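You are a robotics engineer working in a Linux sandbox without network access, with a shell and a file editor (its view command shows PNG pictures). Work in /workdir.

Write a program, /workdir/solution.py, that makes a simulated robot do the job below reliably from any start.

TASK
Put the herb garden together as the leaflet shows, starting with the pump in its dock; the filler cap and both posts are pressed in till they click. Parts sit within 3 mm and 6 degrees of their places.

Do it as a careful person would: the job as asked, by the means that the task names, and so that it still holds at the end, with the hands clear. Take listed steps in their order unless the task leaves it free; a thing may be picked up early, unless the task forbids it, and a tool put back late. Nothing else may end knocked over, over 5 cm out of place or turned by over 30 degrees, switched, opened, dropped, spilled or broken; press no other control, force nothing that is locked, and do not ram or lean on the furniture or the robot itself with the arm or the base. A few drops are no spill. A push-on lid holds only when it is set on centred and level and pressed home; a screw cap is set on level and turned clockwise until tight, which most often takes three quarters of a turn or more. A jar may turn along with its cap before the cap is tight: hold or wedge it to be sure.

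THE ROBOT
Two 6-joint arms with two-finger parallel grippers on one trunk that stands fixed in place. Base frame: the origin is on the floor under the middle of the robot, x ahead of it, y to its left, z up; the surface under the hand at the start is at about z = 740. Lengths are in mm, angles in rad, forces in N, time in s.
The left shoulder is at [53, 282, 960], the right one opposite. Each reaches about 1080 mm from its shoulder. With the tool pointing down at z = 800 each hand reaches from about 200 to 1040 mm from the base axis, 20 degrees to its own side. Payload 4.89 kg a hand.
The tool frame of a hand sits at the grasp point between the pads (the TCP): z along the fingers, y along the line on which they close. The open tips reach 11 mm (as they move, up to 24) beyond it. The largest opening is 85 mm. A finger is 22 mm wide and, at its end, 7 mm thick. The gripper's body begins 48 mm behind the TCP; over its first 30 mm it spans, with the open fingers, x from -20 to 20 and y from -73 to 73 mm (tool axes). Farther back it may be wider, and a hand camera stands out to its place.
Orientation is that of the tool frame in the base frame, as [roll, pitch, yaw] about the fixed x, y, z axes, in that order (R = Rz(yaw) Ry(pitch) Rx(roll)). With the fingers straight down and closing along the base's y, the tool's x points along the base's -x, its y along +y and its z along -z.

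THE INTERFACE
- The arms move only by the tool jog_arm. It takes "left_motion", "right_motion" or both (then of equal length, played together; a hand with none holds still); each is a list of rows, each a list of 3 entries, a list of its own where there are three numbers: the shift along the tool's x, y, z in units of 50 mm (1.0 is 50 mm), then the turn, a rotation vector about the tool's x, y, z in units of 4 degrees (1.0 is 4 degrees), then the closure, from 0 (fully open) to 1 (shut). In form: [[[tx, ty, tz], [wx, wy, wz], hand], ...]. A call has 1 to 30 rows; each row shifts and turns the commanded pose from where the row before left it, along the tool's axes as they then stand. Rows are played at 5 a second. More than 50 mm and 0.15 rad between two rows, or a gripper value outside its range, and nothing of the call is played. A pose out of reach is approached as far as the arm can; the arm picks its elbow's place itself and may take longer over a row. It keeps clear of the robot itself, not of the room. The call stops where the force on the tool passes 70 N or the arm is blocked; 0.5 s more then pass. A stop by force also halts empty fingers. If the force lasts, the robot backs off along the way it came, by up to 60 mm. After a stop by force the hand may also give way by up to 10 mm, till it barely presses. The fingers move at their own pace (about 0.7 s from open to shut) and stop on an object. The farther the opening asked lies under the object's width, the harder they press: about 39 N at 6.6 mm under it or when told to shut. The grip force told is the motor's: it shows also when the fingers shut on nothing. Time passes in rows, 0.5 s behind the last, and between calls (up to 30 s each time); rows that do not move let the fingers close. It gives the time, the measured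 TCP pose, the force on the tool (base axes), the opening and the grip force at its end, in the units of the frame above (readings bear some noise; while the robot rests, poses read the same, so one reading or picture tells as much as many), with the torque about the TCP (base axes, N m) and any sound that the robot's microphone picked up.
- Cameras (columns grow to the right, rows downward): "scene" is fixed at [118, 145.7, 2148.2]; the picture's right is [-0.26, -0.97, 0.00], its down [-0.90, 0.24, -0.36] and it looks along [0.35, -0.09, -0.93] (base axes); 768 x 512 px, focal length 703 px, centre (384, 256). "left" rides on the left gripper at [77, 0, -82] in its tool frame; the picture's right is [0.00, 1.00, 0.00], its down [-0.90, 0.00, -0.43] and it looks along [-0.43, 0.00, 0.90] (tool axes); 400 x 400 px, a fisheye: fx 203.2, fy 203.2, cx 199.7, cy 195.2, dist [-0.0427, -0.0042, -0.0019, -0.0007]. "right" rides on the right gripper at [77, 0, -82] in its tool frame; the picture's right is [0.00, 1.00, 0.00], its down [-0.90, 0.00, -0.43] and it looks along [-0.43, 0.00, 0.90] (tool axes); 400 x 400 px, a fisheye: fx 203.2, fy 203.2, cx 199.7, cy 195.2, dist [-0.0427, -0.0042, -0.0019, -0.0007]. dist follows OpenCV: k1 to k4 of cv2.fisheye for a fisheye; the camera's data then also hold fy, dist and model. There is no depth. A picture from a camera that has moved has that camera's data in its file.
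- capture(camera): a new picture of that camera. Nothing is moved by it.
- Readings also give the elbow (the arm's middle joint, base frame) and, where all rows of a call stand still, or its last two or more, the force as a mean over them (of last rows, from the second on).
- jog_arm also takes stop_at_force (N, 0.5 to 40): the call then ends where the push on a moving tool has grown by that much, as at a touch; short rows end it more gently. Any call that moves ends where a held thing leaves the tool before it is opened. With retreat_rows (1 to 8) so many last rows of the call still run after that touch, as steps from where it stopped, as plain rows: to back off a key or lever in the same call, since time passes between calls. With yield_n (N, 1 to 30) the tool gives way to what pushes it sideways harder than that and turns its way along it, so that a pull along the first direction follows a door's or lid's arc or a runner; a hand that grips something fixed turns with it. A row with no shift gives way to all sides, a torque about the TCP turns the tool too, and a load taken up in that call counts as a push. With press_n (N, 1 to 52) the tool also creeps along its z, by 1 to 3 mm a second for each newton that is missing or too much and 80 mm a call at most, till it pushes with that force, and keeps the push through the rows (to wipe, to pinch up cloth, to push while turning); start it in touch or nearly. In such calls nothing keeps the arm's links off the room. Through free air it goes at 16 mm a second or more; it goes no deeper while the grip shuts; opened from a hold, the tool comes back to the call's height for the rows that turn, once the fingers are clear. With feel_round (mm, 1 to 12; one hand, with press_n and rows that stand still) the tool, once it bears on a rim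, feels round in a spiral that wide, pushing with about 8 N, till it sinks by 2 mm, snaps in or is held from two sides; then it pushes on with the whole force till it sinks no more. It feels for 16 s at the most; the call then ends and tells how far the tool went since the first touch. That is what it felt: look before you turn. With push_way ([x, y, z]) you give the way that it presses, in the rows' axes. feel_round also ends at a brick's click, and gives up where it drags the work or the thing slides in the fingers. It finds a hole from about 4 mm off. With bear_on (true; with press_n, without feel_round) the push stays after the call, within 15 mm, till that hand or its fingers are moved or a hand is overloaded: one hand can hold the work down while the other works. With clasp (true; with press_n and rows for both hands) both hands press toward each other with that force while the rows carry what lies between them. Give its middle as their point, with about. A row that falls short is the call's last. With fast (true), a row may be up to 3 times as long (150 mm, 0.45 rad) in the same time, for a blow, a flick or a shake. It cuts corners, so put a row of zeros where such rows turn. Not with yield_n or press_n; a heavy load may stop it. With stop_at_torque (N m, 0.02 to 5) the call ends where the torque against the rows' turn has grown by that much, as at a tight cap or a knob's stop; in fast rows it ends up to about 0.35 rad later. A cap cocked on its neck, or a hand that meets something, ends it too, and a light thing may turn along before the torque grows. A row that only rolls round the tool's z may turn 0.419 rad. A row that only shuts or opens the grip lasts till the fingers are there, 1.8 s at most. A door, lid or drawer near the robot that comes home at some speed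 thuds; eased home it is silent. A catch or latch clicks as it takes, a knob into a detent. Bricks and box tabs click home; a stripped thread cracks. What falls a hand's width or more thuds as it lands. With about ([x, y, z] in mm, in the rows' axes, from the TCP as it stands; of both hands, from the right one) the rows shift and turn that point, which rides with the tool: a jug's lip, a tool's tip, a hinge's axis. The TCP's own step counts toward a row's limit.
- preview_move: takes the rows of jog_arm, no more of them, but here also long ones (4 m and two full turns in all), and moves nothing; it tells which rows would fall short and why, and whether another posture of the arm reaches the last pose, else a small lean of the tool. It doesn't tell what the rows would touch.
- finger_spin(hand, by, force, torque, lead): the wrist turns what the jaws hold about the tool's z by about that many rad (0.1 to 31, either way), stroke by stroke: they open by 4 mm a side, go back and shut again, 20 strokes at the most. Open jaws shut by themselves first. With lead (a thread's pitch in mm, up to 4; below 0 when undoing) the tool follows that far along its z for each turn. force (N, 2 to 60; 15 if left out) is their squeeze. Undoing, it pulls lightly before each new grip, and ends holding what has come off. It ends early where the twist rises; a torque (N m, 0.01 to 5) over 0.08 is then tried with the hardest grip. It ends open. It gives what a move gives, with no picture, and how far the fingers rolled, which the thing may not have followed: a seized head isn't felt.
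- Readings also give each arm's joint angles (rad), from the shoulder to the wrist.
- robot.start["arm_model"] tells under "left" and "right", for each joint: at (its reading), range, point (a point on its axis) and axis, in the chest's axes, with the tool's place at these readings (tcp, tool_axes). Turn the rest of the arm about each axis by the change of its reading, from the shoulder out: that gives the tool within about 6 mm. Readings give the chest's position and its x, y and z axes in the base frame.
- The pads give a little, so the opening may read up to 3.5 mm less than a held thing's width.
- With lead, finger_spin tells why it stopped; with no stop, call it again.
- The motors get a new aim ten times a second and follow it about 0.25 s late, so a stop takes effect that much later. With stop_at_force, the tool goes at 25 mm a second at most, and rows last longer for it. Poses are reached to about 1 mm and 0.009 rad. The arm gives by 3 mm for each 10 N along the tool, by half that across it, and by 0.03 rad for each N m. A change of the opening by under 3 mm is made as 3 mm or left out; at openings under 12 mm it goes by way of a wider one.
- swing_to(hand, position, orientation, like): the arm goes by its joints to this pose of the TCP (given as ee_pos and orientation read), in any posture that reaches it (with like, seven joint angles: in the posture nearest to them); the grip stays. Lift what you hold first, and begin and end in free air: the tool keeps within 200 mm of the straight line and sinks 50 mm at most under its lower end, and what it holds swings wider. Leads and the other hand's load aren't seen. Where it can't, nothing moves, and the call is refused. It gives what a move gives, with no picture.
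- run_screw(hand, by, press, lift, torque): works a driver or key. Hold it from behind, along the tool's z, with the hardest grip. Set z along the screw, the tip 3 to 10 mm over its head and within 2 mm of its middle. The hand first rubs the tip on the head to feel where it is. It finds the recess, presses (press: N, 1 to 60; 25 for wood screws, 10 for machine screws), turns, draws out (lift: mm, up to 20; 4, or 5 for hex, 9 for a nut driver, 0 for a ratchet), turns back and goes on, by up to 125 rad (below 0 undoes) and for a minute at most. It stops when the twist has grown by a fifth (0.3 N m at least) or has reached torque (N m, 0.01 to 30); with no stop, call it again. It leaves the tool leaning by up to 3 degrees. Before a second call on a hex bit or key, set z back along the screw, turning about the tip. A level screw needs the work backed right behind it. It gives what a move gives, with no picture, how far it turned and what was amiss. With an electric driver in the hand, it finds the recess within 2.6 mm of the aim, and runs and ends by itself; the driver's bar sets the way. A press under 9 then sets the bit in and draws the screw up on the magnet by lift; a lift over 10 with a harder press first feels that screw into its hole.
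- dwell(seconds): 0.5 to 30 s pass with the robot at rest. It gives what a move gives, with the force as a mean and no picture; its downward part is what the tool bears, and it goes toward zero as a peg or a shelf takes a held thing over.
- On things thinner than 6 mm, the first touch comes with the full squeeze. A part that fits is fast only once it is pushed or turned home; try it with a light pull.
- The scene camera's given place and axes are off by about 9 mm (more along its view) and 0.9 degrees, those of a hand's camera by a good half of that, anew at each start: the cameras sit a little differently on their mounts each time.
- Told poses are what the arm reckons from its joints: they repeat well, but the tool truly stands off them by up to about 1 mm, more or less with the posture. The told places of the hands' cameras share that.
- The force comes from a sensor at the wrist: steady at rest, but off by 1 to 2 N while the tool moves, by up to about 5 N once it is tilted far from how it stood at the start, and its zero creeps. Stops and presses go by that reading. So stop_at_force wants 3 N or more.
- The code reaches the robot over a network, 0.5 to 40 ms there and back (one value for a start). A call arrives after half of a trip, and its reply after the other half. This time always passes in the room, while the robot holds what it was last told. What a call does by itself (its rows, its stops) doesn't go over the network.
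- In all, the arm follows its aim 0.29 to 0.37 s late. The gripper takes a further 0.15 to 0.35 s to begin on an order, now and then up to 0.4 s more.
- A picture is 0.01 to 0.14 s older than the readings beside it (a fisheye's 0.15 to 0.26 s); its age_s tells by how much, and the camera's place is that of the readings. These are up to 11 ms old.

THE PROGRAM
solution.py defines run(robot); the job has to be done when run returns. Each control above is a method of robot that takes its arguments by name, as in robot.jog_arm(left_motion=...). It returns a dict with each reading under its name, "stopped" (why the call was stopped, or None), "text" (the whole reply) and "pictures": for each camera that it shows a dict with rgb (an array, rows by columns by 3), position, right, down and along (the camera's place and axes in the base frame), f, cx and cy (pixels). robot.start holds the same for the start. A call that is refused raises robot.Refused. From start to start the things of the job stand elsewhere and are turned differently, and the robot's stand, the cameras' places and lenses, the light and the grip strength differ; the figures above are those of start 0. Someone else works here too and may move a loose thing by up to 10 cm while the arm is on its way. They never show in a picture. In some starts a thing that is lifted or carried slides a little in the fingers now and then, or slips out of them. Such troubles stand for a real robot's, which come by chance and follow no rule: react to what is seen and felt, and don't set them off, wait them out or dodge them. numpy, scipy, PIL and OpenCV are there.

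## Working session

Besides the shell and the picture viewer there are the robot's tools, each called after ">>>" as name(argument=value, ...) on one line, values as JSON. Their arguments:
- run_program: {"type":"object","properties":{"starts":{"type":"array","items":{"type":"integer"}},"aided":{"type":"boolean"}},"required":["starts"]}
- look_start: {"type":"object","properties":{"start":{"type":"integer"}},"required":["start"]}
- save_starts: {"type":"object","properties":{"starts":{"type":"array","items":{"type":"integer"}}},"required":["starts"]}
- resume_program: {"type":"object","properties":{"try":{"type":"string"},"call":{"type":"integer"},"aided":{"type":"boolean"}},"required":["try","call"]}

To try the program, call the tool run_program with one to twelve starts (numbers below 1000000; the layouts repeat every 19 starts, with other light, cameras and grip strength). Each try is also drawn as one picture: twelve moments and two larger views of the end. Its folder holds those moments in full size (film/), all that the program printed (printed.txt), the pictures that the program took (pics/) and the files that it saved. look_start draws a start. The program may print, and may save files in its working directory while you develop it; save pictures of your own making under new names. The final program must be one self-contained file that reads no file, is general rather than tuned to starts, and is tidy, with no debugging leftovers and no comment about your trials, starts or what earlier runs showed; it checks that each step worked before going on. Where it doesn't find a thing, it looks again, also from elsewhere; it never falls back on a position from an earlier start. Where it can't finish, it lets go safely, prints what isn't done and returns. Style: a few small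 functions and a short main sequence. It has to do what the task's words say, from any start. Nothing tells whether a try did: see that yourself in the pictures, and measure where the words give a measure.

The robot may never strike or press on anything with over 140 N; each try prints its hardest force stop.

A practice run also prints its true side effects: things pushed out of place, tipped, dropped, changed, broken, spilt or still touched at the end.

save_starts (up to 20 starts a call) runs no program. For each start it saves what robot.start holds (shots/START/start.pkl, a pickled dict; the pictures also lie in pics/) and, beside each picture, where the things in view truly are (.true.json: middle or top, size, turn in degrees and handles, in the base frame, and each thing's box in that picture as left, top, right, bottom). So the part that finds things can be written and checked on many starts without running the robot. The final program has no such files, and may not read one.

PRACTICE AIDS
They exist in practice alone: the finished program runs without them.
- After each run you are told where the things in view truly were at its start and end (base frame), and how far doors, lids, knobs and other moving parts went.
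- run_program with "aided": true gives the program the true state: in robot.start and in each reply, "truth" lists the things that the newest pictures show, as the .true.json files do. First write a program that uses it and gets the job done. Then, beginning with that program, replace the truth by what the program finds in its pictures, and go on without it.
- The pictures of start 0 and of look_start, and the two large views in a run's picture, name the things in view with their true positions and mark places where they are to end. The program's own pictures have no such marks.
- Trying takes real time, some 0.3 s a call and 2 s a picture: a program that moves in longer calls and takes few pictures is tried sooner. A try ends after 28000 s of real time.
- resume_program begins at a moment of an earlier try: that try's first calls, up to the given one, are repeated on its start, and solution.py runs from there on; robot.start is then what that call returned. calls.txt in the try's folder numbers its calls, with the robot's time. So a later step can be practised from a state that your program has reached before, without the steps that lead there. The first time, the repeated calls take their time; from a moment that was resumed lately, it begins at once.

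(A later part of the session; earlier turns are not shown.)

```bash
cd /workdir; OMP_NUM_THREADS=1 python dev/dr.py 026 2>&1 | sed 's/!\([a-z ]*\) was let go for practice;/DROP/g' | cut -c1-900
```

```text
== 026_start608
3 basket: r0w38 
   DROP hh F0(bask 741,-61,836 0° m0.88 e1/0°) r0w38 OK
5 basket: r0w38 
   DROP hh F1(bask 772,-94,823 54° m0.69 e1/49°) r40w38 OK
9 pellet: r0w27 
   DROP hh F2(pell 820,-292,772 0° m1.05 e2/0°) r0w27 OK
10 dome: r0w45 
   DROP hh F3(dome 578,-240,766 90° m1.02 e1/90°) r50w45 OK
12 dome: r20w45 
   DROP hh F4(dome 754,-259,762 0° m0.93 e2/0°) r0w45 OK
14 filler: l10w18 
   DROP hh F5(fill 702,-96,824 0° m0.78 e1/0°) r0w18 OK
17 post: l0w16 
   DROP hh F6(post 856,196,760 86° m0.89) l60w16 OK
== 026_start610
2 basket: r30w38 
   DROP hh F0(bask 814,-254,762 86° m0.62 e4/92°) hh F1(bask 844,-299,768 0° m0.98 e1/0°) r60w38 OK
3 basket: !fingers did not get the basket; hh F2(bask 816,-255,766 90° m0.82 e1/92°) r60w38 OK
5 basket: r20w38 
   DROP hh F3(bask 987,-272,767 0° m0.96 e1/0°) r20w38 OK
9 pellet: r20w27 
   DROP hh F4(pell 957,-297,756 83° m1.06 e1/84°) r90w54 hh F5(pell 748,-137,751 83° m1.04 e2/84°) r60w27 hh F6(pell 746,-136,767 0° m1.04 e1/0°) r20w27 OK
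10 dome: r30w45 
   DROP hh F7(dome 812,-321,762 0° m0.98 e1/0°) r30w45 OK
11 dome: !seat of the dome does not show; r20w45 OK
12 dome: r20w45 
   DROP hh F8(dome 978,-267,761 180° m1.03 e1/180°) r140w45 hh F9(dome 747,-136,762 90° m1.03 e1/90°) r50w45 OK
15 float: l10w14 
   DROP hh F10(floa 859,144,782 0° m0.95 e3/0°) l10w14 OK
16 post: l60w16 
   DROP hh F11(post 916,-118,858 90° m0.64) r50w16 !post does not go into its seat; hh F12(post 748,-128,749 90° m0.99) r60w16 OK
== 026_start611
0 pump: l0w40 !pump slipped out of the fingers; hh F0(pump 731,32,773 0° m0.77 e1/0°) l10w40 !pump slipped out of the fingers; hh F1(pump 757,-45,775 40° m0.62 e1/46°) l40w40 hh F2(pump 595,16,766 0° m1.01 e1/0°) !pump slipped out of the fingers; hh F3(pump 601,13,766 0° m1.00 e1/0°) !pump slipped out of the fingers; hh F4(pump 552,-50,759 90° m0.93 e1/90°) l30w30 hh F5(pump 595,16,766 0° m0.98 e1/0°) !pump slipped out of the fingers; hh F6(pump 595,16,767 0° m0.98 e2/0°) l0w40 OK
2 basket: r20w38 
   DROP hh F7(bask 774,74,831 75° m0.78 e1/76°) l60w38 OK
5 basket: r0w38 
   DROP hh F8(bask 889,-130,758 75° m0.77 e1/77°) !basket slipped out of the fingers; hh F9(bask 898,-85,757 75° m0.88 e1/77°) r60w38 OK
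9 pellet: r0w27 
   DROP hh F10(pell 785,-95,761 58° m0.73 e1/58°) r50w27 hh F11(pell 596,16,769 0° m0.86 e3/0°) l0w27 OK
10 dome: r20w45 
   DROP hh F12(dome 771,173,830 16° m0.75 e5/0°) l10w45 !dome does not go home; hh F13(dome 772,164,832 21° m0.83 e6/20°) l10w45 OK
12 dome: r30w45 
   DROP hh F14(dome 747,-186,763 0° m0.78 e2/0°) r0w45 OK
17 post: l0w16 
   DROP hhhhhhhh F15(post 804,409,824 4° m0.59) l0w16 OK
18 light: l30w40 
   DROP hh F16(ligh 739,116,857 180° m0.93 e2/179°) hhhhhh F17(dome 751,-14,848 180° m0.64 e26/0°) hhhhhhhh F18(dome 766,3,834 0° m0.64 e1/0°)
12 dome: SET_ASIDE False NUDGE True !no hand could bring the dome to its seat; hh F19(ligh 738,148,842 128° m0.72 e1/127°) hh F20(dome 744,99,871 97° m0.68 e47/0°) SET_ASIDE False NUDGE False !no hand could bring the dome to its seat; hhhhhhhhhh F21(dome 769,3,833 0° m0.54 e1/0°) SET_ASIDE False NUDGE True !no hand could bring the dome to its seat; hhhh !OPEN [12, 13, 18] !real 3003.551156282425 cpu 867.674675279
== 026_start613
0 pump: l0w40 r0w40 
   DROP hh F0(pump 898,-195,780 32° m0.67 e1/32°) SET_ASIDE False NUDGE True !no hand could bring the pump to its seat; hh F1(pump 901,-198,780 0° m0.78 e6/20°) r10w40 !pump does not go into its seat; hh F2(pump 905,-192,773 0° m0.89 e2/0°) OK
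3 basket: r20w38 
   DROP hh F3(bask 881,-158,830 75° m0.63 e2/76°) r90w38 hh F4(bask 746,-134,757 79° m0.90 e2/77°) r40w38 OK
4 basket: r20w38 
   DROP hh F5(bask 916,-92,800 0° m1.03 e2/0°) OK
6 pellet: r30w27 
   DROP hh F6(pell 889,-50,828 85° m0.95 e3/84°) r90w54 hh F7(pell 745,-66,754 83° m1.00 e2/84°) r60w27 hh F8(pell 748,-68,766 0° m0.93 e1/0°) r30w27 OK
10 dome: r30w45 
   DROP hh F9(dome 769,-414,770 0° m1.02 e9/180°) r30w45 !dome does not go into its seat; hh F10(dome 771,-414,770 0° m0.94 e9/180°) !dome slipped out of the fingers; hh F11(dome 770,-415,770 0° m1.00 e9/180°) r30w45 !dome does not go into its seat; hh F12(dome 771,-414,770 0° m0.97 e9/180°) r30w45 !dome does not go into its seat; hh F13(dome 772,-415,771 0° m0.96 e10/180°) r30w45 !dome does not go into its seat; !SKIP;
11 dome: !dome is not where it was; hh F14(dome 746,-496,763 0° m0.90 e3/0°) r20w45 OK
13 dome: r20w45 
   DROP hh F15(dome 941,-296,763 0° m0.93 e2/0°) r20w45 OK
16 post: l60w16 
   DROP hh F16(post 916,-198,896 0° m0.74) OK
18 light: !light bar slipped out of the fingers; hh F17(ligh 844,332,751 0° m1.04 e1/0°) l30w40 r50w40 OK !OPEN [] !real 2555.521650314331 cpu 511.041272089
== 026_start614
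3 basket: r30w38 
   DROP hh F0(bask 912,-6,837 0° m0.85 e1/0°) r30w38 !right hand has no free way; hh F1(bask 894,-264,768 0° m1.00 e0/0°) r30w38 !right hand has no free way; hh F2(bask 893,-264,768 0° m1.01 e1/0°) r30w38 !right hand has no free way; hh F3(bask 894,-264,769 0° m1.00 e1/0°) r30w38 !right hand has no free way; hh F4(bask 895,-264,768 0° m1.02 e1/0°) r30w38 !right hand has no free way; !SKIP;
5 basket: r20w38 
   DROP hh F5(bask 1003,-278,763 75° m0.93 e1/77°) r50w38 OK
9 pellet: r20w27 
   DROP hh F6(pell 759,-339,755 83° m1.06 e1/84°) r90w54 hh F7(pell 751,-85,751 83° m0.95 e2/84°) r60w27 hh F8(pell 749,-84,767 0° m0.98 e1/0°) r20w27 OK
12 dome: r20w45 
   DROP hh F9(dome 917,-41,834 0° m0.98 e1/0°) OK
14 filler: l30w18 
   DROP hh F10(fill 847,-60,826 0° m0.77 e1/0°) l30w18 OK
16 post: l50w16 
   DROP hh F11(post 789,310,752 90° m0.71) l60w16 OK
== 026_start615
2 basket: r0w38 
   DROP hh F0(bask 678,-249,758 75° m0.91 e1/77°) r90w38 hh F1(bask 651,-120,759 75° m0.94 e1/77°) !basket slipped out of the fingers; hh F2(bask 664,-74,758 80° m0.91 e1/77°) r60w38 OK
4 basket: r0w38 !basket slipped out of the fingers; hh F3(bask 804,-348,764 89° m0.79 e2/77°) r60w38 !basket does not go into its seat; hh F4(bask 644,-105,758 75° m0.90 e1/77°) !basket slipped out of the fingers; hh F5(bask 673,-139,758 75° m0.86 e1/77°) r60w38 OK
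6 pellet: r10w27 
   DROP hh F6(pell 591,-193,750 83° m0.92 e2/84°) r50w27 hh F7(pell 644,-45,766 0° m0.96 e1/0°) l10w27 OK
10 dome: r0w45 
   DROP hh F8(dome 710,-331,764 0° m0.94 e3/0°) r0w45 OK
13 dome: r10w45 !dome slipped out of the fingers; hh F9(dome 806,-435,770 170° m0.94 e1/170°) r120w45 hh F10(dome 642,-185,762 90° m1.05 e1/90°) r30w45 OK
15 float: l10w14 
   DROP hh F11(floa 770,218,782 0° m0.87 e2/0°) l0w14 OK
17 post: l10w16 
   DROP hh F12(post 878,89,758 98° m0.88) l90w16 hh F13(post 648,-183,748 90° m0.97) r40w16 OK
== 026_start616
2 basket: r20w38 
   DROP hh F0(bask 868,69,801 0° m1.04 e1/0°) OK
5 basket: r10w38 
   DROP hh F1(bask 867,-98,800 0° m1.02 e1/0°) OK
9 pellet: r10w27 
   DROP hh F2(pell 972,-186,752 83° m1.05 e1/84°) r90w54 hh F3(pell 698,-83,752 83° m0.99 e1/84°) r60w27 hh F4(pell 696,-83,768 0° m1.03 e1/0°) r10w27 OK
10 dome: r20w45 
   DROP hh F5(dome 868,69,833 0° m0.78 e1/0°) OK
12 dome: r10w45 
   DROP hh F6(dome 892,-252,761 180° m1.02 e0/180°) r140w45 hh F7(dome 698,-82,763 90° m1.04 e1/90°) r60w45 OK
17 post: l10w16 
   DROP hh F8(post 919,320,826 0° m0.65) l10w16 OK
18 light: l30w40 
   DROP hh F9(ligh 867,-14,971 0° m1.05 e1/0°) OK !OPEN [] !real 1601.536274433136 cpu 296.660377097
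== 026_start618
0 pump: l0w40 r0w40 
   DROP hh F0(pump 728,-38,766 0° m1.01 e1/0°) r0w40 OK
2 basket: r20w38 
   DROP hh F1(bask 867,-36,829 83° m0.78 e1/83°) r90w38 hh F2(bask 692,51,758 75° m0.92 e1/77°) l40w38 OK
4 basket: r10w38 
   DROP hh F3(bask 866,-64,837 0° m0.92 e1/0°) r10w38 OK
7 pellet: r20w27 
   DROP hh F4(pell 832,-157,841 0° m1.06 e1/0°) r20w27 OK
10 dome: r20w45 
   DROP hh F5(dome 744,-259,763 0° m0.93 e2/0°) r20w45 OK
13 dome: r20w45 
   DROP hh F6(dome 916,-288,763 0° m0.87 e2/0°) r10w45 OK
17 post: l10w16 
   DROP hh F7(post 890,205,792 60° m0.88) l40w16 OK
```

```bash
cd /workdir
awk '/^STEP 3 /{c++} c>=1 && c<=3' runs/026_start614/trace.txt | cut -c1-220 | grep -v "pic \|look_at/\|park/" | sed -n 1,60p; cat dev/y1.py; cat dev/y2.py
```

```text
STEP 3 basket at call 123
LOCATE basket mate [918.3  14.4 800.  -89.8] moved [0.4 0.3 0.  0.  0.  0. ] m0.86 
LOCATE basket part [ 814.  -269.7  744.     0. ] moved [ 1.5 -0.4  0.   0.   0.   0. ] m0.97 true-est [-1.  -0.3  0.2] tilt 0
  #129 t355 r take/travel/move n8 [ 807.7 -269.4  825.2   -0.   -30.     0.3] lag[-0.4  0.3 -0.7] w47.9 F[-0.8 -0.4 -0.6]   
  #130 t357 r bring/take/creep n7 [ 807.9 -269.3  807.2   -0.   -30.     0.3] lag[-0.2  0.4 -0.9] w47.9 F[-1.1  0.   0. ]   
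  #131 t359 r bring/take/grip n1 [ 807.9 -268.9  808.1    0.1  -29.9    0. ] lag[-0.2  0.7  0.3] w38.1 F[0.1 0.6 1.5]   
  #132 t360 r bring/take/move n5 [ 807.9 -269.3  879.8    0.2  -29.8   -0.1] lag[-0.1  0.1 -0.2] w38.1 F[-0.9  0.  -1.3] HELD [ 813.8 -269.4  815.7] true-est [-0.9  0.3  0.6] tilt 0  
TAKE basket w38 right pitch 30 plan 29
  #133 t363 r install/bring/put n11 [879.2 -82.8 930.5  33.6 -29.9  -0.3] lag[ 0.2  0.5 -0.6] w38.1 F[-1.1  0.  -0.3] HELD [884.4 -79.8 866.4] true-est [-0.3 -0.4 -0.1] tilt 0  
  #134 t364 r install/bring/put n2 [879.4 -82.9 930.7  33.3 -30.   -0.1] lag[ 0.4  0.4 -0.4] w38.1 F[-0.8 -1.5 -0.4] HELD [884.6 -79.6 866.6] true-est [-0.5 -0.4 -0.4] tilt 0  
TROUBLE install the basket was let go for practice
Looking again, as the basket was let go for practice.
  #136 t367 r run/let_go/grip n1 [915.    9.7 891.3  50.  -30.1  -0. ] lag[0.1 0.  0. ] w60.5 F[-0.7 -1.  -0.5]   
  #137 t369 r run/let_go/move n4 [914.8   9.7 951.4  50.  -30.1  -0. ] lag[-0.1 -0.   0.1] w60.5 F[-0.3 -0.9 -1.5]   
INSPECT [895.2 -12.  740.  -89.2] lost ['basket']
LEADS 0 [array([942.7, -14.8]), array([ 813.6, -263.9])]
HUNT 0.86 [912.4  -6.6 837.2] tilt 0
HUNT 0.85 [912.2  -6.3 836.7] tilt 0
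FIND basket [912.2  -6.3 836.7] tilt 0 m0.85 true-est [-0.2 -0.7  0.3] tilt 0
STEP 3 basket at call 163
LOCATE basket mate [917.8  14.4 800.  -89.8] moved [-0.5 -0.2  0.   0.   0.   0. ] m0.42 
LOCATE basket part [ 893.6 -264.1  744.     0. ] moved [ 1.3 -1.9  0.   0.   0.   0. ] m0.93 true-est [-0.6  1.1  0.2] tilt 0
  #170 t502 r take/travel/move n20 [ 888.1 -266.5  825.4   30.1  -30.3   -0. ] lag[-0.4  0.5 -0.5] w48.4 F[-0.8 -0.5 -0.7]   
  #171 t504 r bring/take/creep n7 [ 888.1 -266.3  808.2   30.   -30.3    0. ] lag[-0.4  0.7  0.1] w48.4 F[-0.9 -0.4 -0.2]   
  #172 t506 r bring/take/grip n1 [ 888.1 -266.5  808.3   30.1  -30.2   -0.1] lag[-0.3  0.3  0.2] w37.2 F[-1.  -0.4 -0.1]   
  #173 t508 r bring/take/move n5 [ 888.  -266.6  879.9   30.1  -30.2   -0.1] lag[-0.3  0.1 -0.1] w37.2 F[-0.7 -0.3 -1.3] HELD [ 893.2 -263.7  815.6] true-est [-0.2 -0.3 -0.3] tilt 0  
TAKE basket w38 right pitch 30 plan 52
TROUBLE install the right hand has no free way
Looking again, as the right hand has no free way.
  #174 t512 r run/let_go/move n5 [ 888.2 -266.7  944.9   30.1  -30.2   -0.1] lag[-0.  -0.  -0.1] w37.2 F[-0.7 -0.5 -0.9] HELD [ 893.4 -263.8  880.6] true-est [ 0.6 -0.2 -0.3] tilt 0  
  #175 t514 r let_go/travel/move n8 [ 888.5 -267.4  857.5   29.8  -29.9    0.4] lag[-0.  -0.4 -0.6] w37.2 F[-0.5 -0.7 -0.6] HELD [ 893.2 -264.3  793.2] true-est [-0.3  0.3  0.1] tilt 0  
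  #176 t518 r run/let_go/creep n29 [ 888.8 -267.   808.3   29.9  -29.9    0.4] lag[ 0.3  0.1 68.3] w37.2 F[-0.7 -0.2  0.1] HELD [ 893.5 -263.9  744. ] true-est [ 0.4 -0.1  0.3] tilt 0 STOP touch 
  #177 t519 r run/let_go/grip n1 [ 888.7 -267.   808.2   29.9  -29.9    0.4] lag[-0.1  0.  -0.1] w85.1 F[-1.  -0.4 -0.5]   
  #178 t521 r run/let_go/move n5 [ 887.9 -266.8  899.4   29.9  -29.9    0.4] lag[-0.9  0.2 -0.6] w85.1 F[-0.5 -1.1 -1.4]   
INSPECT [895.3 -11.7 740.  -89.2] lost ['basket']
LEADS 1 [array([ 879.6, -252.4]), array([ 916.3, -290. ]), array([ 813.5, -263.7])]
HUNT 1.02 [ 894.  -264.2  766.8] tilt 0
HUNT 1.00 [ 893.9 -264.2  768.3] tilt 0
FIND basket [ 893.9 -264.2  768.3] tilt 0 m1.00 true-est [ 0.1  0.2 -0.3] tilt 0
STEP 3 basket at call 201
LOCATE basket mate [917.8  14.3 800.  -89.9] moved [-0.7 -0.6  0.   0.   0.   0. ] m0.44 
LOCATE basket part [ 894.  -264.6  744.6   15.8] moved [ 0.1 -0.4  0.   0.   0.   0. ] m0.92 true-est [-0.   0.6 -0.3] tilt 0
  #207 t632 r take/travel/move n12 [ 888.9 -261.7  826.5  -34.   -29.8    0. ] lag[-0.3 -0.4  0. ] w48.4 F[-0.8  0.5 -0.4]   
  #208 t634 r bring/take/creep n7 [ 889.1 -261.7  808.6  -34.   -29.8    0. ] lag[-0.1 -0.4 -0.1] w48.4 F[-0.4  0.6  0.1]   
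  #209 t636 r bring/take/grip n1 [ 889.1 -261.7  808.7  -34.   -29.8    0. ] lag[-0.1 -0.3  0. ] w38.1 F[-0.4  0.7 -0.1]   
  #210 t638 r bring/take/move n5 [ 888.7 -261.3  879.7  -34.   -29.8    0. ] lag[-0.5  0.2 -0.3] w38.1 F[-0.8  0.9 -1. ] HELD [ 893.5 -264.5  815.6] true-est [-0.4  0.5 -0.3] tilt 0  
TAKE basket w38 right pitch 30 plan 52
TROUBLE install the right hand has no free way
Looking again, as the right hand has no free way.
  #211 t642 r run/let_go/move n5 [ 888.5 -261.2  945.   -34.   -29.8    0. ] lag[-0.5  0.2  0.1] w38.1 F[-1.3  1.1 -0.2] HELD [ 893.3 -264.4  880.9] true-est [-0.2  0.4 -0.6] tilt 0  
  #212 t644 r let_go/travel/move n8 [ 888.9 -261.3  858.5  -34.5  -30.3    0.1] lag[-0.3  0.  -0.2] w38.1 F[-1.   0.6  0.4] HELD [ 894.1 -264.8  794.4] true-est [ 0.1 -0.3 -0.2] tilt 1  
  #213 t648 r run/let_go/creep n29 [ 889.4 -261.3  808.7  -34.6  -30.3    0.1] lag[ 0.3  0.  68.7] w38.1 F[-0.5  1.1  0.9] HELD [ 894.6 -264.8  744.6] true-est [-0.4  0.7 -0.4] tilt 0 STOP touch 
  #214 t650 r run/let_go/grip n1 [ 888.9 -261.2  808.1  -34.5  -30.     0.1] lag[-0.5  0.1 -0.6] w85.1 F[-0.8  0.6  0. ]   
  #215 t651 r run/let_go/move n5 [ 888.7 -261.4  899.5  -34.5  -29.9    0.1] lag[-0.5 -0.1 -0.5] w85.1 F[-0.5  0.6 -0.3]   
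INSPECT [895.2 -12.2 740.  -89.2] lost ['basket']
LEADS 2 [array([ 883.3, -252.4]), array([ 813.3, -262.3]), array([942.3, -14.3])]
HUNT 1.04 [ 893.2 -263.8  766.8] tilt 0
HUNT 1.01 [ 893.3 -264.   768.5] tilt 0
FIND basket [ 893.3 -264.   768.5] tilt 0 m1.01 true-est [-0.3 -0.  -0.5] tilt 0
exec(open('/workdir/dev/off.py').read())
_K={k.name:k for k in (TANK,ROOM,LEAFLET,PUMP,DECK,BASKET,PELLET,DOME,CAP,FLOAT,POST,BAR)}; _K.update(TRAYS); _K['table, leaflet and freezer']=ROOM
class Rb: pass
def bench_at(d,i):
    l=pickle.load(open(f'/workdir/runs/{d}/log.pkl','rb'))[i]; rb=Rb(); rb.start=pickle.load(open('/workdir/shots/0/start.pkl','rb')); b=Bench(rb)
    b.things=[Thing(_K[k],p,None if s is None else STEPS[s],lo) for k,p,s,lo in l['things']]; b.bases={t.kind:t for t in b.things if t.kind in(TANK,DECK,ROOM)}
    return b
def bench_step(d,step,k=0):
    st=[x for x in pickle.load(open(f'/workdir/runs/{d}/states.pkl','rb')) if x['step']==step][k]; rb=Rb(); rb.start=pickle.load(open('/workdir/shots/0/start.pkl','rb')); b=Bench(rb)
    b.things=[Thing(_K[k],p,None if s is None else STEPS[s],lo) for k,p,s,lo in st['things']]; b.bases={t.kind:t for t in b.things if t.kind in(TANK,DECK,ROOM)}
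    for h,(a,o,m) in zip(b.hands,st['hands']): h.aim=h.pose=a; h.opening,h.mount=o,m
    b.call=st['call']; return b
exec(open('/workdir/dev/off.py').read())
# y2.py RUN:n ... : the close views of the n-th FIND of a run, with the found pose drawn in
import re
ims=[]
for a in sys.argv[1:]:
    d,n=a.split(':'); L=runlog(d); pics=[]; k=0
    for l in open(f'/workdir/runs/{d}/trace.txt'):
        m=re.search(r' pic (\d+)',l)
        if m: pics.append(int(m[1]))
        if l.startswith('FIND'):
            if k==int(n): break
            k+=1
    name=l[5:l.index(' [')]; kind=KINDS[name]; c=np.array(l.split('[')[1].split(']')[0].split(),float); j=pics[-1]
    nxt=L[j+1]['things'] if j+1<len(L) else []
    pose=min((p for kk,p,_,_ in nxt if kk==name),key=lambda p:norm(middle(kind,p)-c))
    for i in pics[-3:]:
        v=L[i]['view']; im=crop(v,c,max(55,kind.height*.75,kind.size*1.2),210,[(kind.shape,pose)]); cv2.putText(im,f"{i} {score(kind.shape,pose,[v]):.2f}",(2,12),0,.4,(255,255,0),1); ims.append(im)
save('/tmp/a.png',grid(ims,6))
```

```bash
cd /workdir && export OMP_NUM_THREADS=1; python dev/y2.py 026_start613:9 026_start613:10 026_start611:12 026_start611:13; sed -n 60,120p dev/off.py; cat dev/z4.py
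```

```text
                for j,a in enumerate(posefree): M[:,n+ci*m+j]=(r(P,poses[ci]@frame(*np.eye(6)[a]*.01))-r0)/.01
                rows.append(M); rhs.append(r0)
        M=np.vstack(rows); r0=np.concatenate(rhs); d=np.zeros(M.shape[1])
        for it in range(10):
            w=1/(1+((r0+M@d)/.35)**2); d=-np.linalg.solve(M.T@(M*w[:,None])+np.diag([.05]*(len(d)-1)+[1e9]),M.T@(w*r0))
        x+=d[:n]
        for ci in range(len(cases)):
            s=np.zeros(6); s[list(posefree)]=d[n+ci*m:n+ci*m+m]; poses[ci]=poses[ci]@frame(*s)
    print('dims',x.round(2),'median',np.median(abs(r0+M@d)).round(2),len(r0)); return x,poses
def fixcount(build,x0):
    """freeze sample counts by linearising"""
    x0=np.array(x0,float); s0=build(x0); J=[(build(x0+np.eye(len(x0))[i]*1e-5)-s0)/1e-5 for i in range(len(x0))]
    return lambda x:s0+sum(j*d for j,d in zip(J,x-x0))
def runlog(d):
    L=pickle.load(open(f'/workdir/runs/{d}/log.pkl','rb')); final={l['side']:l['mount'] for l in L}; hands={s:H() for s in final}
    class Lazy(dict):
        def __missing__(l,k):
            h=hands[l['side']]; h.mount=final[l['side']]; h.pose,h.width=l['pose'],l['width']; return View(h,l['pic'])
    L=[Lazy(l) for l in L]
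    src=L
    if not L[0]['name'].endswith('explore'):
        f=[g for g in sorted(glob.glob('/workdir/runs/*_start'+d.split('start')[1])) if os.path.exists(g+'/log.pkl')]
        for g in f[::-1]:
            src=[Lazy(l) for l in pickle.load(open(g+'/log.pkl','rb'))[:25]]
            if src and src[0]['name'].endswith('explore'): break
        for s in 'left','right': hands.setdefault(s,H()); final.setdefault(s,[l for l in src if l['side']==s][-1]['mount'])
    k=[l for l in src if 'survey' in l['name'] and l['side']=='right']
    if k and WB:
        tank=[p for n,p,*_ in k[0]['things'] if n=='tank'][0]
        for side in hands:
            hands[side].gains=balance([l['view'] for l in src[:25] if l['side']==side and l['step'] is None and (l['name'].endswith('explore') if side=='left' else 'calibrate' in l['name'])],carry(tank,TANK_FLOOR))
    return L
KINDS={k.name:k for k in (TANK,PUMP,DECK,BASKET,PELLET,DOME,CAP,FLOAT,POST,BAR)}
NM={'pump':'water pump','light bar':'light bar','filler cap':'filler cap','float stick':'float stick','pellet':'peat pellet','basket':'grow basket','dome':'sprout dome','deck':'grow deck'}
def truth_of(l,name,p):
    c=[t for t in l['truth'] or [] if t['name']==NM.get(name)]
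    if not c: return None
    t=min(c,key=lambda t:norm(np.array(t['centre'])[:2]-p[:2,3])); return t if norm(np.array(t['centre'])[:2]-p[:2,3])<15 else None
def confirms(runs,name,mode):
    for d in runs:
        L=runlog(d)
        for i,l in enumerate(L):
            if 'confirm' not in l: continue
            n,part,p0,p=l['confirm']; m='mate' if not part else 'loose' if ('take' in l['name']) else 'seated'
            if n==name and m==mode: yield d,i,l,p0,p
def bias(d,names,mode):
    E=[np.array(t['centre'][:2])-p[:2,3] for n in names for _,i,l,p0,p in confirms([d],n,mode) for t in [truth_of(l,n,p)] if t]
    return np.median(E,0)
# z4.py make | z4.py KINDS [part parts] : benchmark of hunt on the logged close views of lost parts
exec(open('/workdir/dev/y1.py').read())
F='/workdir/dev/close.pkl'
if sys.argv[1]=='make':
    C=pickle.load(open(F,'rb')) if os.path.exists(F) else []; done={c[0] for c in C}
    for d in sorted(os.listdir('/workdir/runs')):
        if int(d[:3])<13 or d in done or not os.path.exists(f'/workdir/runs/{d}/log.pkl'): continue
        L=runlog(d); i=0; seen=Counter()
        while i<len(L):
            l=L[i]
            if not l['name'].startswith('examine/look_around'): i+=1; continue
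            ids=[j for j in range(i,min(i+3,len(L))) if L[j]['name']==l['name']]; i+=len(ids)
            if len(ids)<3: continue
            k,near,_,_=l['things'][-1]; kind=_K[k]; things=[t for t in l['things'][:-1] if t[3] is None]
            known=[middle(kind,p) for n,p,*_ in things if n==k]
            T=[t for j in ids for t in L[j]['truth'] or [] if t['name']==NM.get(k) and all(norm(np.array(t['centre'])-c)>8 for c in known) and norm(np.array(t['centre'])-middle(kind,near))<25]
            if not T: continue
            key=(k,tuple(np.round(np.array(T[0]['centre'])/4))); seen[key]+=1
            if seen[key]>3 or T[0]['tilt']<5 and kind is not PUMP and RANDOM.random()<.6: continue
            wide=[j for j in range(max(ids[0]-3,0),ids[0]) if L[j]['name'].startswith('find/')]
            pack=lambda js:[(L[j]['pic'],L[j]['pose'],L[j]['width'],L[j]['view'].hand.mount,L[j]['view'].hand.gains) for j in js]
            C.append((d,ids[0],k,near,things,pack(ids),pack(wide),T[0]))
    pickle.dump(C,open(F,'wb')); print(Counter(c[2] for c in C)); sys.exit()
def views(ls):
    out=[]; h=H()
    for pic,pose,w,m,g in ls: h.pose,h.width,h.mount,h.gains=pose,w,m,g; out.append(View(h,pic))
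    return out
def cases(kinds):
    for d,i,k,near,things,cl,wide,t in pickle.load(open(F,'rb')):
        if kinds=='all' or k[:4] in kinds.split(','): yield d,i,_K[k],near,[Thing(_K[n],p,None if s is None else STEPS[s]) for n,p,s,_ in things],views(cl),views(wide),t
def seats_of(kind,o):
    B={t.kind:t for t in o}
    return [(s.looks,raised(B[s.base].pose@s.place,s.height)) for s in STEPS if s.kind is kind and s.base in B and (s.base is TANK or B[DECK].step) and not any(t.step is s for t in o)]
if __name__=='__main__':
    part,parts=map(int,sys.argv[2:4] or (0,1)); n=bad=0; E=[]
    if os.path.exists('/tmp/variant.py'): exec(open('/tmp/variant.py').read())
    for j,(d,i,kind,near,o,vs,wide,t) in enumerate(cases(sys.argv[1])):
        if j%parts!=part: continue
        val,q=hunt(kind,np.vstack([[near],scatter(kind,near,9,o,18000)]),seats_of(kind,o),vs,o); n+=1
        e,tl=(99,0) if q is None else (norm(middle(kind,q)-t['centre']),angle(q[:3,2],UP)); E.append((min(e,10),min(abs(tl-t['tilt']),20),val))
        if e>4 or abs(tl-t['tilt'])>9 or val<SURE: bad+=e>4 or abs(tl-t['tilt'])>9; print(d,i,kind.name,t['centre'],t['tilt'],f'-> {val:.2f} err {e:.0f} tilt {tl:.0f}',flush=True)
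    print('bad',bad,'of',n,np.mean(E,0))
```

View /tmp/a.png

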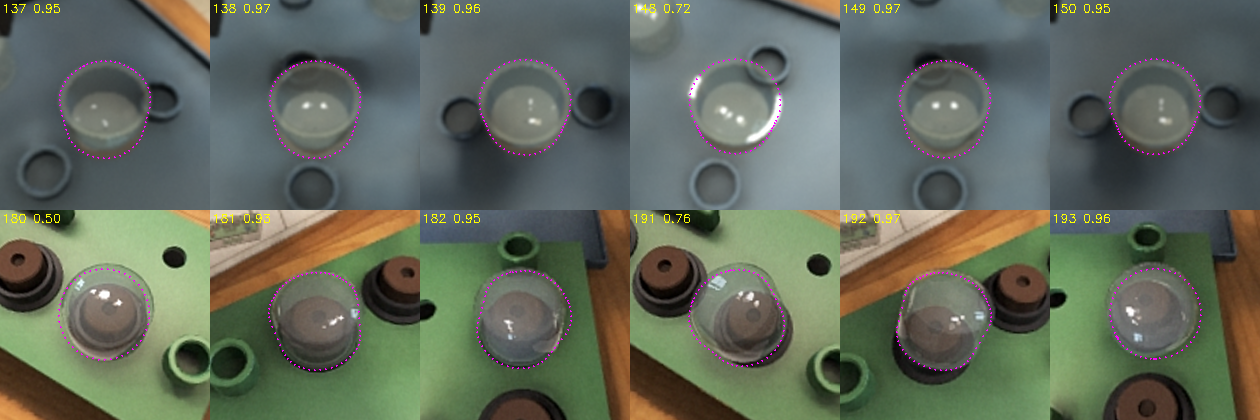

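```bash
cd /workdir && grep -B4 "^TROUBLE.*slipped" runs/026_start611/trace.txt runs/026_start615/trace.txt -h | grep -v "pic \|^--" | cut -c1-250; grep -B5 "^TROUBLE.*did not get the\|^TROUBLE.*does not show" runs/026_start610/trace.txt -h | cut -c1-220
```

```text
  #47 t148 l bring/take/grip n1 [555.3 527.1 793.1  87.3  -0.1  -0.3] lag[-0.1  0.1  0.5] w40.1 F[-0.3  0.2  1.2]   
  #48 t150 l bring/take/move n6 [556.1 526.8 880.1  87.4  -0.   -0.3] lag[ 0.8 -0.3  0.1] w40.1 F[ 0.4  0.4 -0.8] HELD [556.4 526.6 831. ] true-est [-0.2 -0.6 -0. ] tilt 0 yaw -0.4  
TAKE pump w40 left pitch 0 plan 26
  #49 t156 l put/travel/move n30 [748.6 -13.3 905.5 -81.5   0.1  -0. ] lag[-9.8 27.4 64.8] w0.0 F[0.1 0.5 0.1] HELD [748.5 -13.  856.4] true-est [ -17.6   45.1 -109.4] tilt 0 yaw 14.5 STOP stopped in row 25 (left hand): the held thing left the tool; 
TROUBLE install the pump slipped out of the fingers
  #82 t278 l bring/take/grip n1 [732.4  30.3 797.5 -66.3  10.   -0.1] lag[-0.2 -0.4 -0. ] w40.1 F[-0.2  0.4  1.2]   
  #83 t280 l bring/take/move n6 [732.1  30.5 880.  -66.3  10.   -0.1] lag[-0.5 -0.1  0. ] w40.1 F[ 0.2  0.1 -0.4] HELD [731.1  32.6 830.1] true-est [-1.1 -0.6 -0.1] tilt 0 yaw 0.3  
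TAKE pump w40 left pitch 10 plan 34
  #84 t286 l put/travel/move n28 [757.7 -35.4 822.8  90.    9.9   0. ] lag[-0.4  0.9  0.9] w17.3 F[0.6 0.3 1. ] HELD [757.7 -37.7 772.9] true-est [  0.3  -7.3 -23.9] tilt 46 yaw -1.0 STOP stopped in row 27 (left hand): the held thing left the tool; t
TROUBLE install the pump slipped out of the fingers
  #141 t499 l take/travel/move n8 [596.   17.4 823.9  -0.8   0.1   0.1] lag[-0.5  0.  -0.2] w50.4 F[0.2 0.4 0.6]   
  #142 t502 l bring/take/creep n11 [595.8  17.4 790.2  -0.8   0.1   0.1] lag[-0.7  0.   0.5] w50.4 F[0.1 0.2 1. ]   
  #143 t504 l bring/take/grip n1 [595.7  17.5 790.3  -0.8   0.1   0.1] lag[-0.6  0.1  0.4] w40.1 F[0.4 0.5 0.9]   
  #144 t506 l bring/take/move n6 [595.8  17.3 879.2  -0.8  -0.2  -0. ] lag[-0.3 -0.1 -0.8] w22.1 F[0.2 0.1 0.3] HELD [596.8  17.3 830.2] true-est [  4.3  -4.3 -90.2] tilt 0 yaw 3.8 STOP stopped in row 5 (left hand): the held thing left the tool; the 
TROUBLE take the pump slipped out of the fingers
  #173 t617 l take/travel/move n7 [ 601.    13.6  824.1 -177.7   -0.    -0.1] lag[-0.3  0.1  0.2] w50.4 F[0.1 0.  0.9]   
  #174 t620 l bring/take/creep n11 [ 601.2   13.5  789.7 -177.7   -0.    -0.1] lag[-0.1 -0.   0.2] w50.4 F[-0.1  0.5  0.6]   
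  #175 t622 l bring/take/grip n1 [ 601.2   13.5  789.9 -177.7   -0.    -0.1] lag[-0.1 -0.   0.4] w40.1 F[0.1 0.5 1. ]   
  #176 t623 l bring/take/move n6 [ 600.8   13.7  880.6 -177.7    0.1   -0.1] lag[-0.5  0.2  0.6] w0.0 F[ 0.   0.  -0.2] HELD [601.   13.8 831.8] true-est [-43.  -60.7 -92.8] tilt 85 yaw 8.7 STOP stopped in row 6 (left hand): the held thing left the t
TROUBLE take the pump slipped out of the fingers
  #236 t848 l take/travel/move n7 [596.1  17.3 823.2 -90.4   0.1  -0.2] lag[-0.4  0.3 -0.1] w50.4 F[0.  0.3 1.2]   
  #237 t851 l bring/take/creep n11 [595.7  17.3 788.6 -90.4   0.1  -0.2] lag[-0.8  0.3 -0.3] w50.4 F[0.3 0.1 1.1]   
  #238 t854 l bring/take/grip n1 [595.7  17.2 788.7 -90.4   0.2  -0.2] lag[-0.6  0.1 -0.1] w40.1 F[0.3 0.1 1.2]   
  #239 t855 l bring/take/move n6 [595.8  16.9 879.9 -90.4   0.1  -0.1] lag[-0.3 -0.2 -0.1] w28.1 F[ 0.2  0.6 -0.2] HELD [595.7  16.6 831.7] true-est [ -0.8  -0.6 -91.7] tilt 0 yaw -0.6 STOP stopped in row 6 (left hand): the held thing left the tool; 
TROUBLE take the pump slipped out of the fingers
  #441 t1443 r take/travel/move n17 [ 894.  -162.8  820.8  -58.6   14.6   11.2] lag[ 0.2 -0.4 -0.1] w55.2 F[0.4 1.  1.9]   
  #442 t1447 r bring/take/creep n13 [ 900.9 -158.5  778.2  -58.6   14.6   11.2] lag[-0.  -0.   0.2] w55.2 F[0.4 0.4 1.7]   
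  #443 t1449 r bring/take/grip n1 [ 900.9 -158.5  778.3  -58.6   14.6   11.2] lag[-0.  -0.   0.2] w37.9 F[0.6 0.5 1.6]   
  #444 t1450 r bring/take/move n7 [ 900.9 -158.4  879.8  -58.8   14.7   10.7] lag[-0.   0.1 -0.2] w26.9 F[-0.3  0.8  0.6] HELD [ 879.1 -107.9  853.1] true-est [  15.9   42.6 -100.2] tilt 74 STOP stopped in row 7 (right hand): the held thing left the 
TROUBLE take the basket slipped out of the fingers
  #154 t474 r take/travel/move n12 [646.3 -84.6 817.5  96.7  35.1  -1. ] lag[-0.2  0.2 -0. ] w55.1 F[-1.2 -0.9  0.1]   
  #155 t478 r bring/take/creep n12 [646.7 -84.5 777.6  96.7  35.1  -1.1] lag[-0.5  0.2 -0.5] w55.1 F[-0.9 -1.   0.1]   
  #156 t480 r bring/take/grip n1 [646.3 -84.3 778.6  96.6  35.1  -1.2] lag[-0.7  0.3  0.7] w37.3 F[-1.2 -1.7  2.5]   
  #157 t481 r bring/take/move n7 [645.8 -84.1 880.2  96.6  34.8  -1.4] lag[-1.   0.4  0.2] w6.8 F[-1.1 -0.7 -0.9] HELD [ 653.9 -142.7  853.8] true-est [  14.1   45.  -102.1] tilt 77 STOP stopped in row 6 (right hand): the held thing left the tool; th
TROUBLE take the basket slipped out of the fingers
  #225 t681 r bring/take/grip n1 [ 800.7 -374.8  806.7   -0.1   -0.     0. ] lag[0.  0.2 1.1] w36.5 F[-0.1  0.4  2.6]   
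  #226 t683 r bring/take/move n5 [ 800.5 -375.   880.1   -0.1   -0.     0. ] lag[-0.2 -0.1  0.1] w36.5 F[-0.2  0.3 -0.8] HELD [ 800.4 -375.   817.4] true-est [-0.4 -0.  -0.2] tilt 0  
TAKE basket w38 right pitch 0 plan 18
  #227 t685 r install/bring/put n6 [ 807.9 -281.9  929.3   20.2    0.1   -0.4] lag[ 0.1 -0.4 -0.4] w0.0 F[-0.5 -0.1  0. ] HELD [ 807.9 -282.3  866.6] true-est [  -4.9  -65.8 -128.4] tilt 77 STOP stopped in row 6 (right hand): the held thing left the 
TROUBLE install the basket slipped out of the fingers
  #330 t1003 r take/travel/move n12 [636.1 -68.9 812.7 101.4  64.9  -1.4] lag[0.7 0.1 0.6] w55.1 F[-1.5 -1.1  1.2]   
  #331 t1006 r bring/take/creep n13 [636.3 -68.7 769.7 102.   64.9  -1.3] lag[0.5 0.3 0. ] w55.1 F[-0.9 -1.   0.7]   
  #332 t1009 r bring/take/grip n1 [636.3 -68.7 769.8 102.   64.9  -1.3] lag[0.4 0.2 0.1] w37.5 F[-0.9 -1.2  1.1]   
  #333 t1010 r bring/take/move n7 [636.  -68.9 879.3 102.9  65.   -0.5] lag[-0.1 -0.1 -0.7] w0.0 F[-1.1 -1.2  0.4] HELD [ 650.1 -128.   861. ] true-est [  26.2  -33.4 -109.1] tilt 76 STOP stopped in row 6 (right hand): the held thing left the tool; t
TROUBLE take the basket slipped out of the fingers
  #627 t1829 r bring/take/grip n1 [ 880.2 -526.2  777.5  -69.9  -10.2    0.1] lag[-0.   0.3  0.3] w42.1 F[-1.   0.1  1. ]   
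  #628 t1831 r bring/take/move n7 [ 880.1 -526.1  879.9  -69.9  -10.2    0.1] lag[-0.1  0.3 -0.1] w42.1 F[-0.6  0.3 -0.1] HELD [ 880.9 -528.2  846.4] true-est [0.1 0.2 0.1] tilt 0  
TAKE dome w45 right pitch 10 plan 25
  #629 t1833 r install/bring/put n14 [ 858.6 -409.1  898.3  -20.    -9.9    0.1] lag[  20.5 -107.4   -0.5] w0.0 F[-1.   0.7  0.9] HELD [ 860.6 -409.8  864.8] true-est [ -55.6  -25.2 -112.3] tilt 170 STOP stopped in row 8 (right hand): the held thing 
TROUBLE install the dome slipped out of the fingers
  #174 pic 50
LOCATE basket part [ 844.4 -299.1  744.1   -3.2] moved [0. 0. 0. 0. 0. 0.] m-0.48 true-est [-29.4  44.1  -1.9] tilt 92
  #175 t523 r take/travel/move n8 [ 841.  -298.6  826.4   -3.4  -20.     0.1] lag[0.6 0.3 0.2] w48.3 F[-0.6  0.   1.2]   
  #176 t525 r bring/take/creep n7 [ 840.7 -297.9  808.6   -3.4  -20.     0.1] lag[0.3 1.  0.4] w48.3 F[-0.3  0.3  1.4]   
  #177 t526 r bring/take/grip n1 [ 840.6 -297.9  807.7   -3.4  -20.     0.1] lag[ 0.1  0.7 -0.6] w0.0 F[-0.5  0.6  1.4]   
TROUBLE take the fingers did not get the basket
--
INSTALL dome
STEP 11 dome at call 527
  #528 t1575 r look_at/travel/move n24 [950.8   0.  909.   50.4 -29.9  -0.1] lag[-0.4  0.1 -1.2] w85.3 F[1.1 0.3 1.1]   
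  #529 pic 130
LOCATE dome mate [917.8 -36.2 777.  -89.9] moved [0.1 0.7 0.  0.  0.  0. ] m0.41 
TROUBLE install the seat of the dome does not show
```

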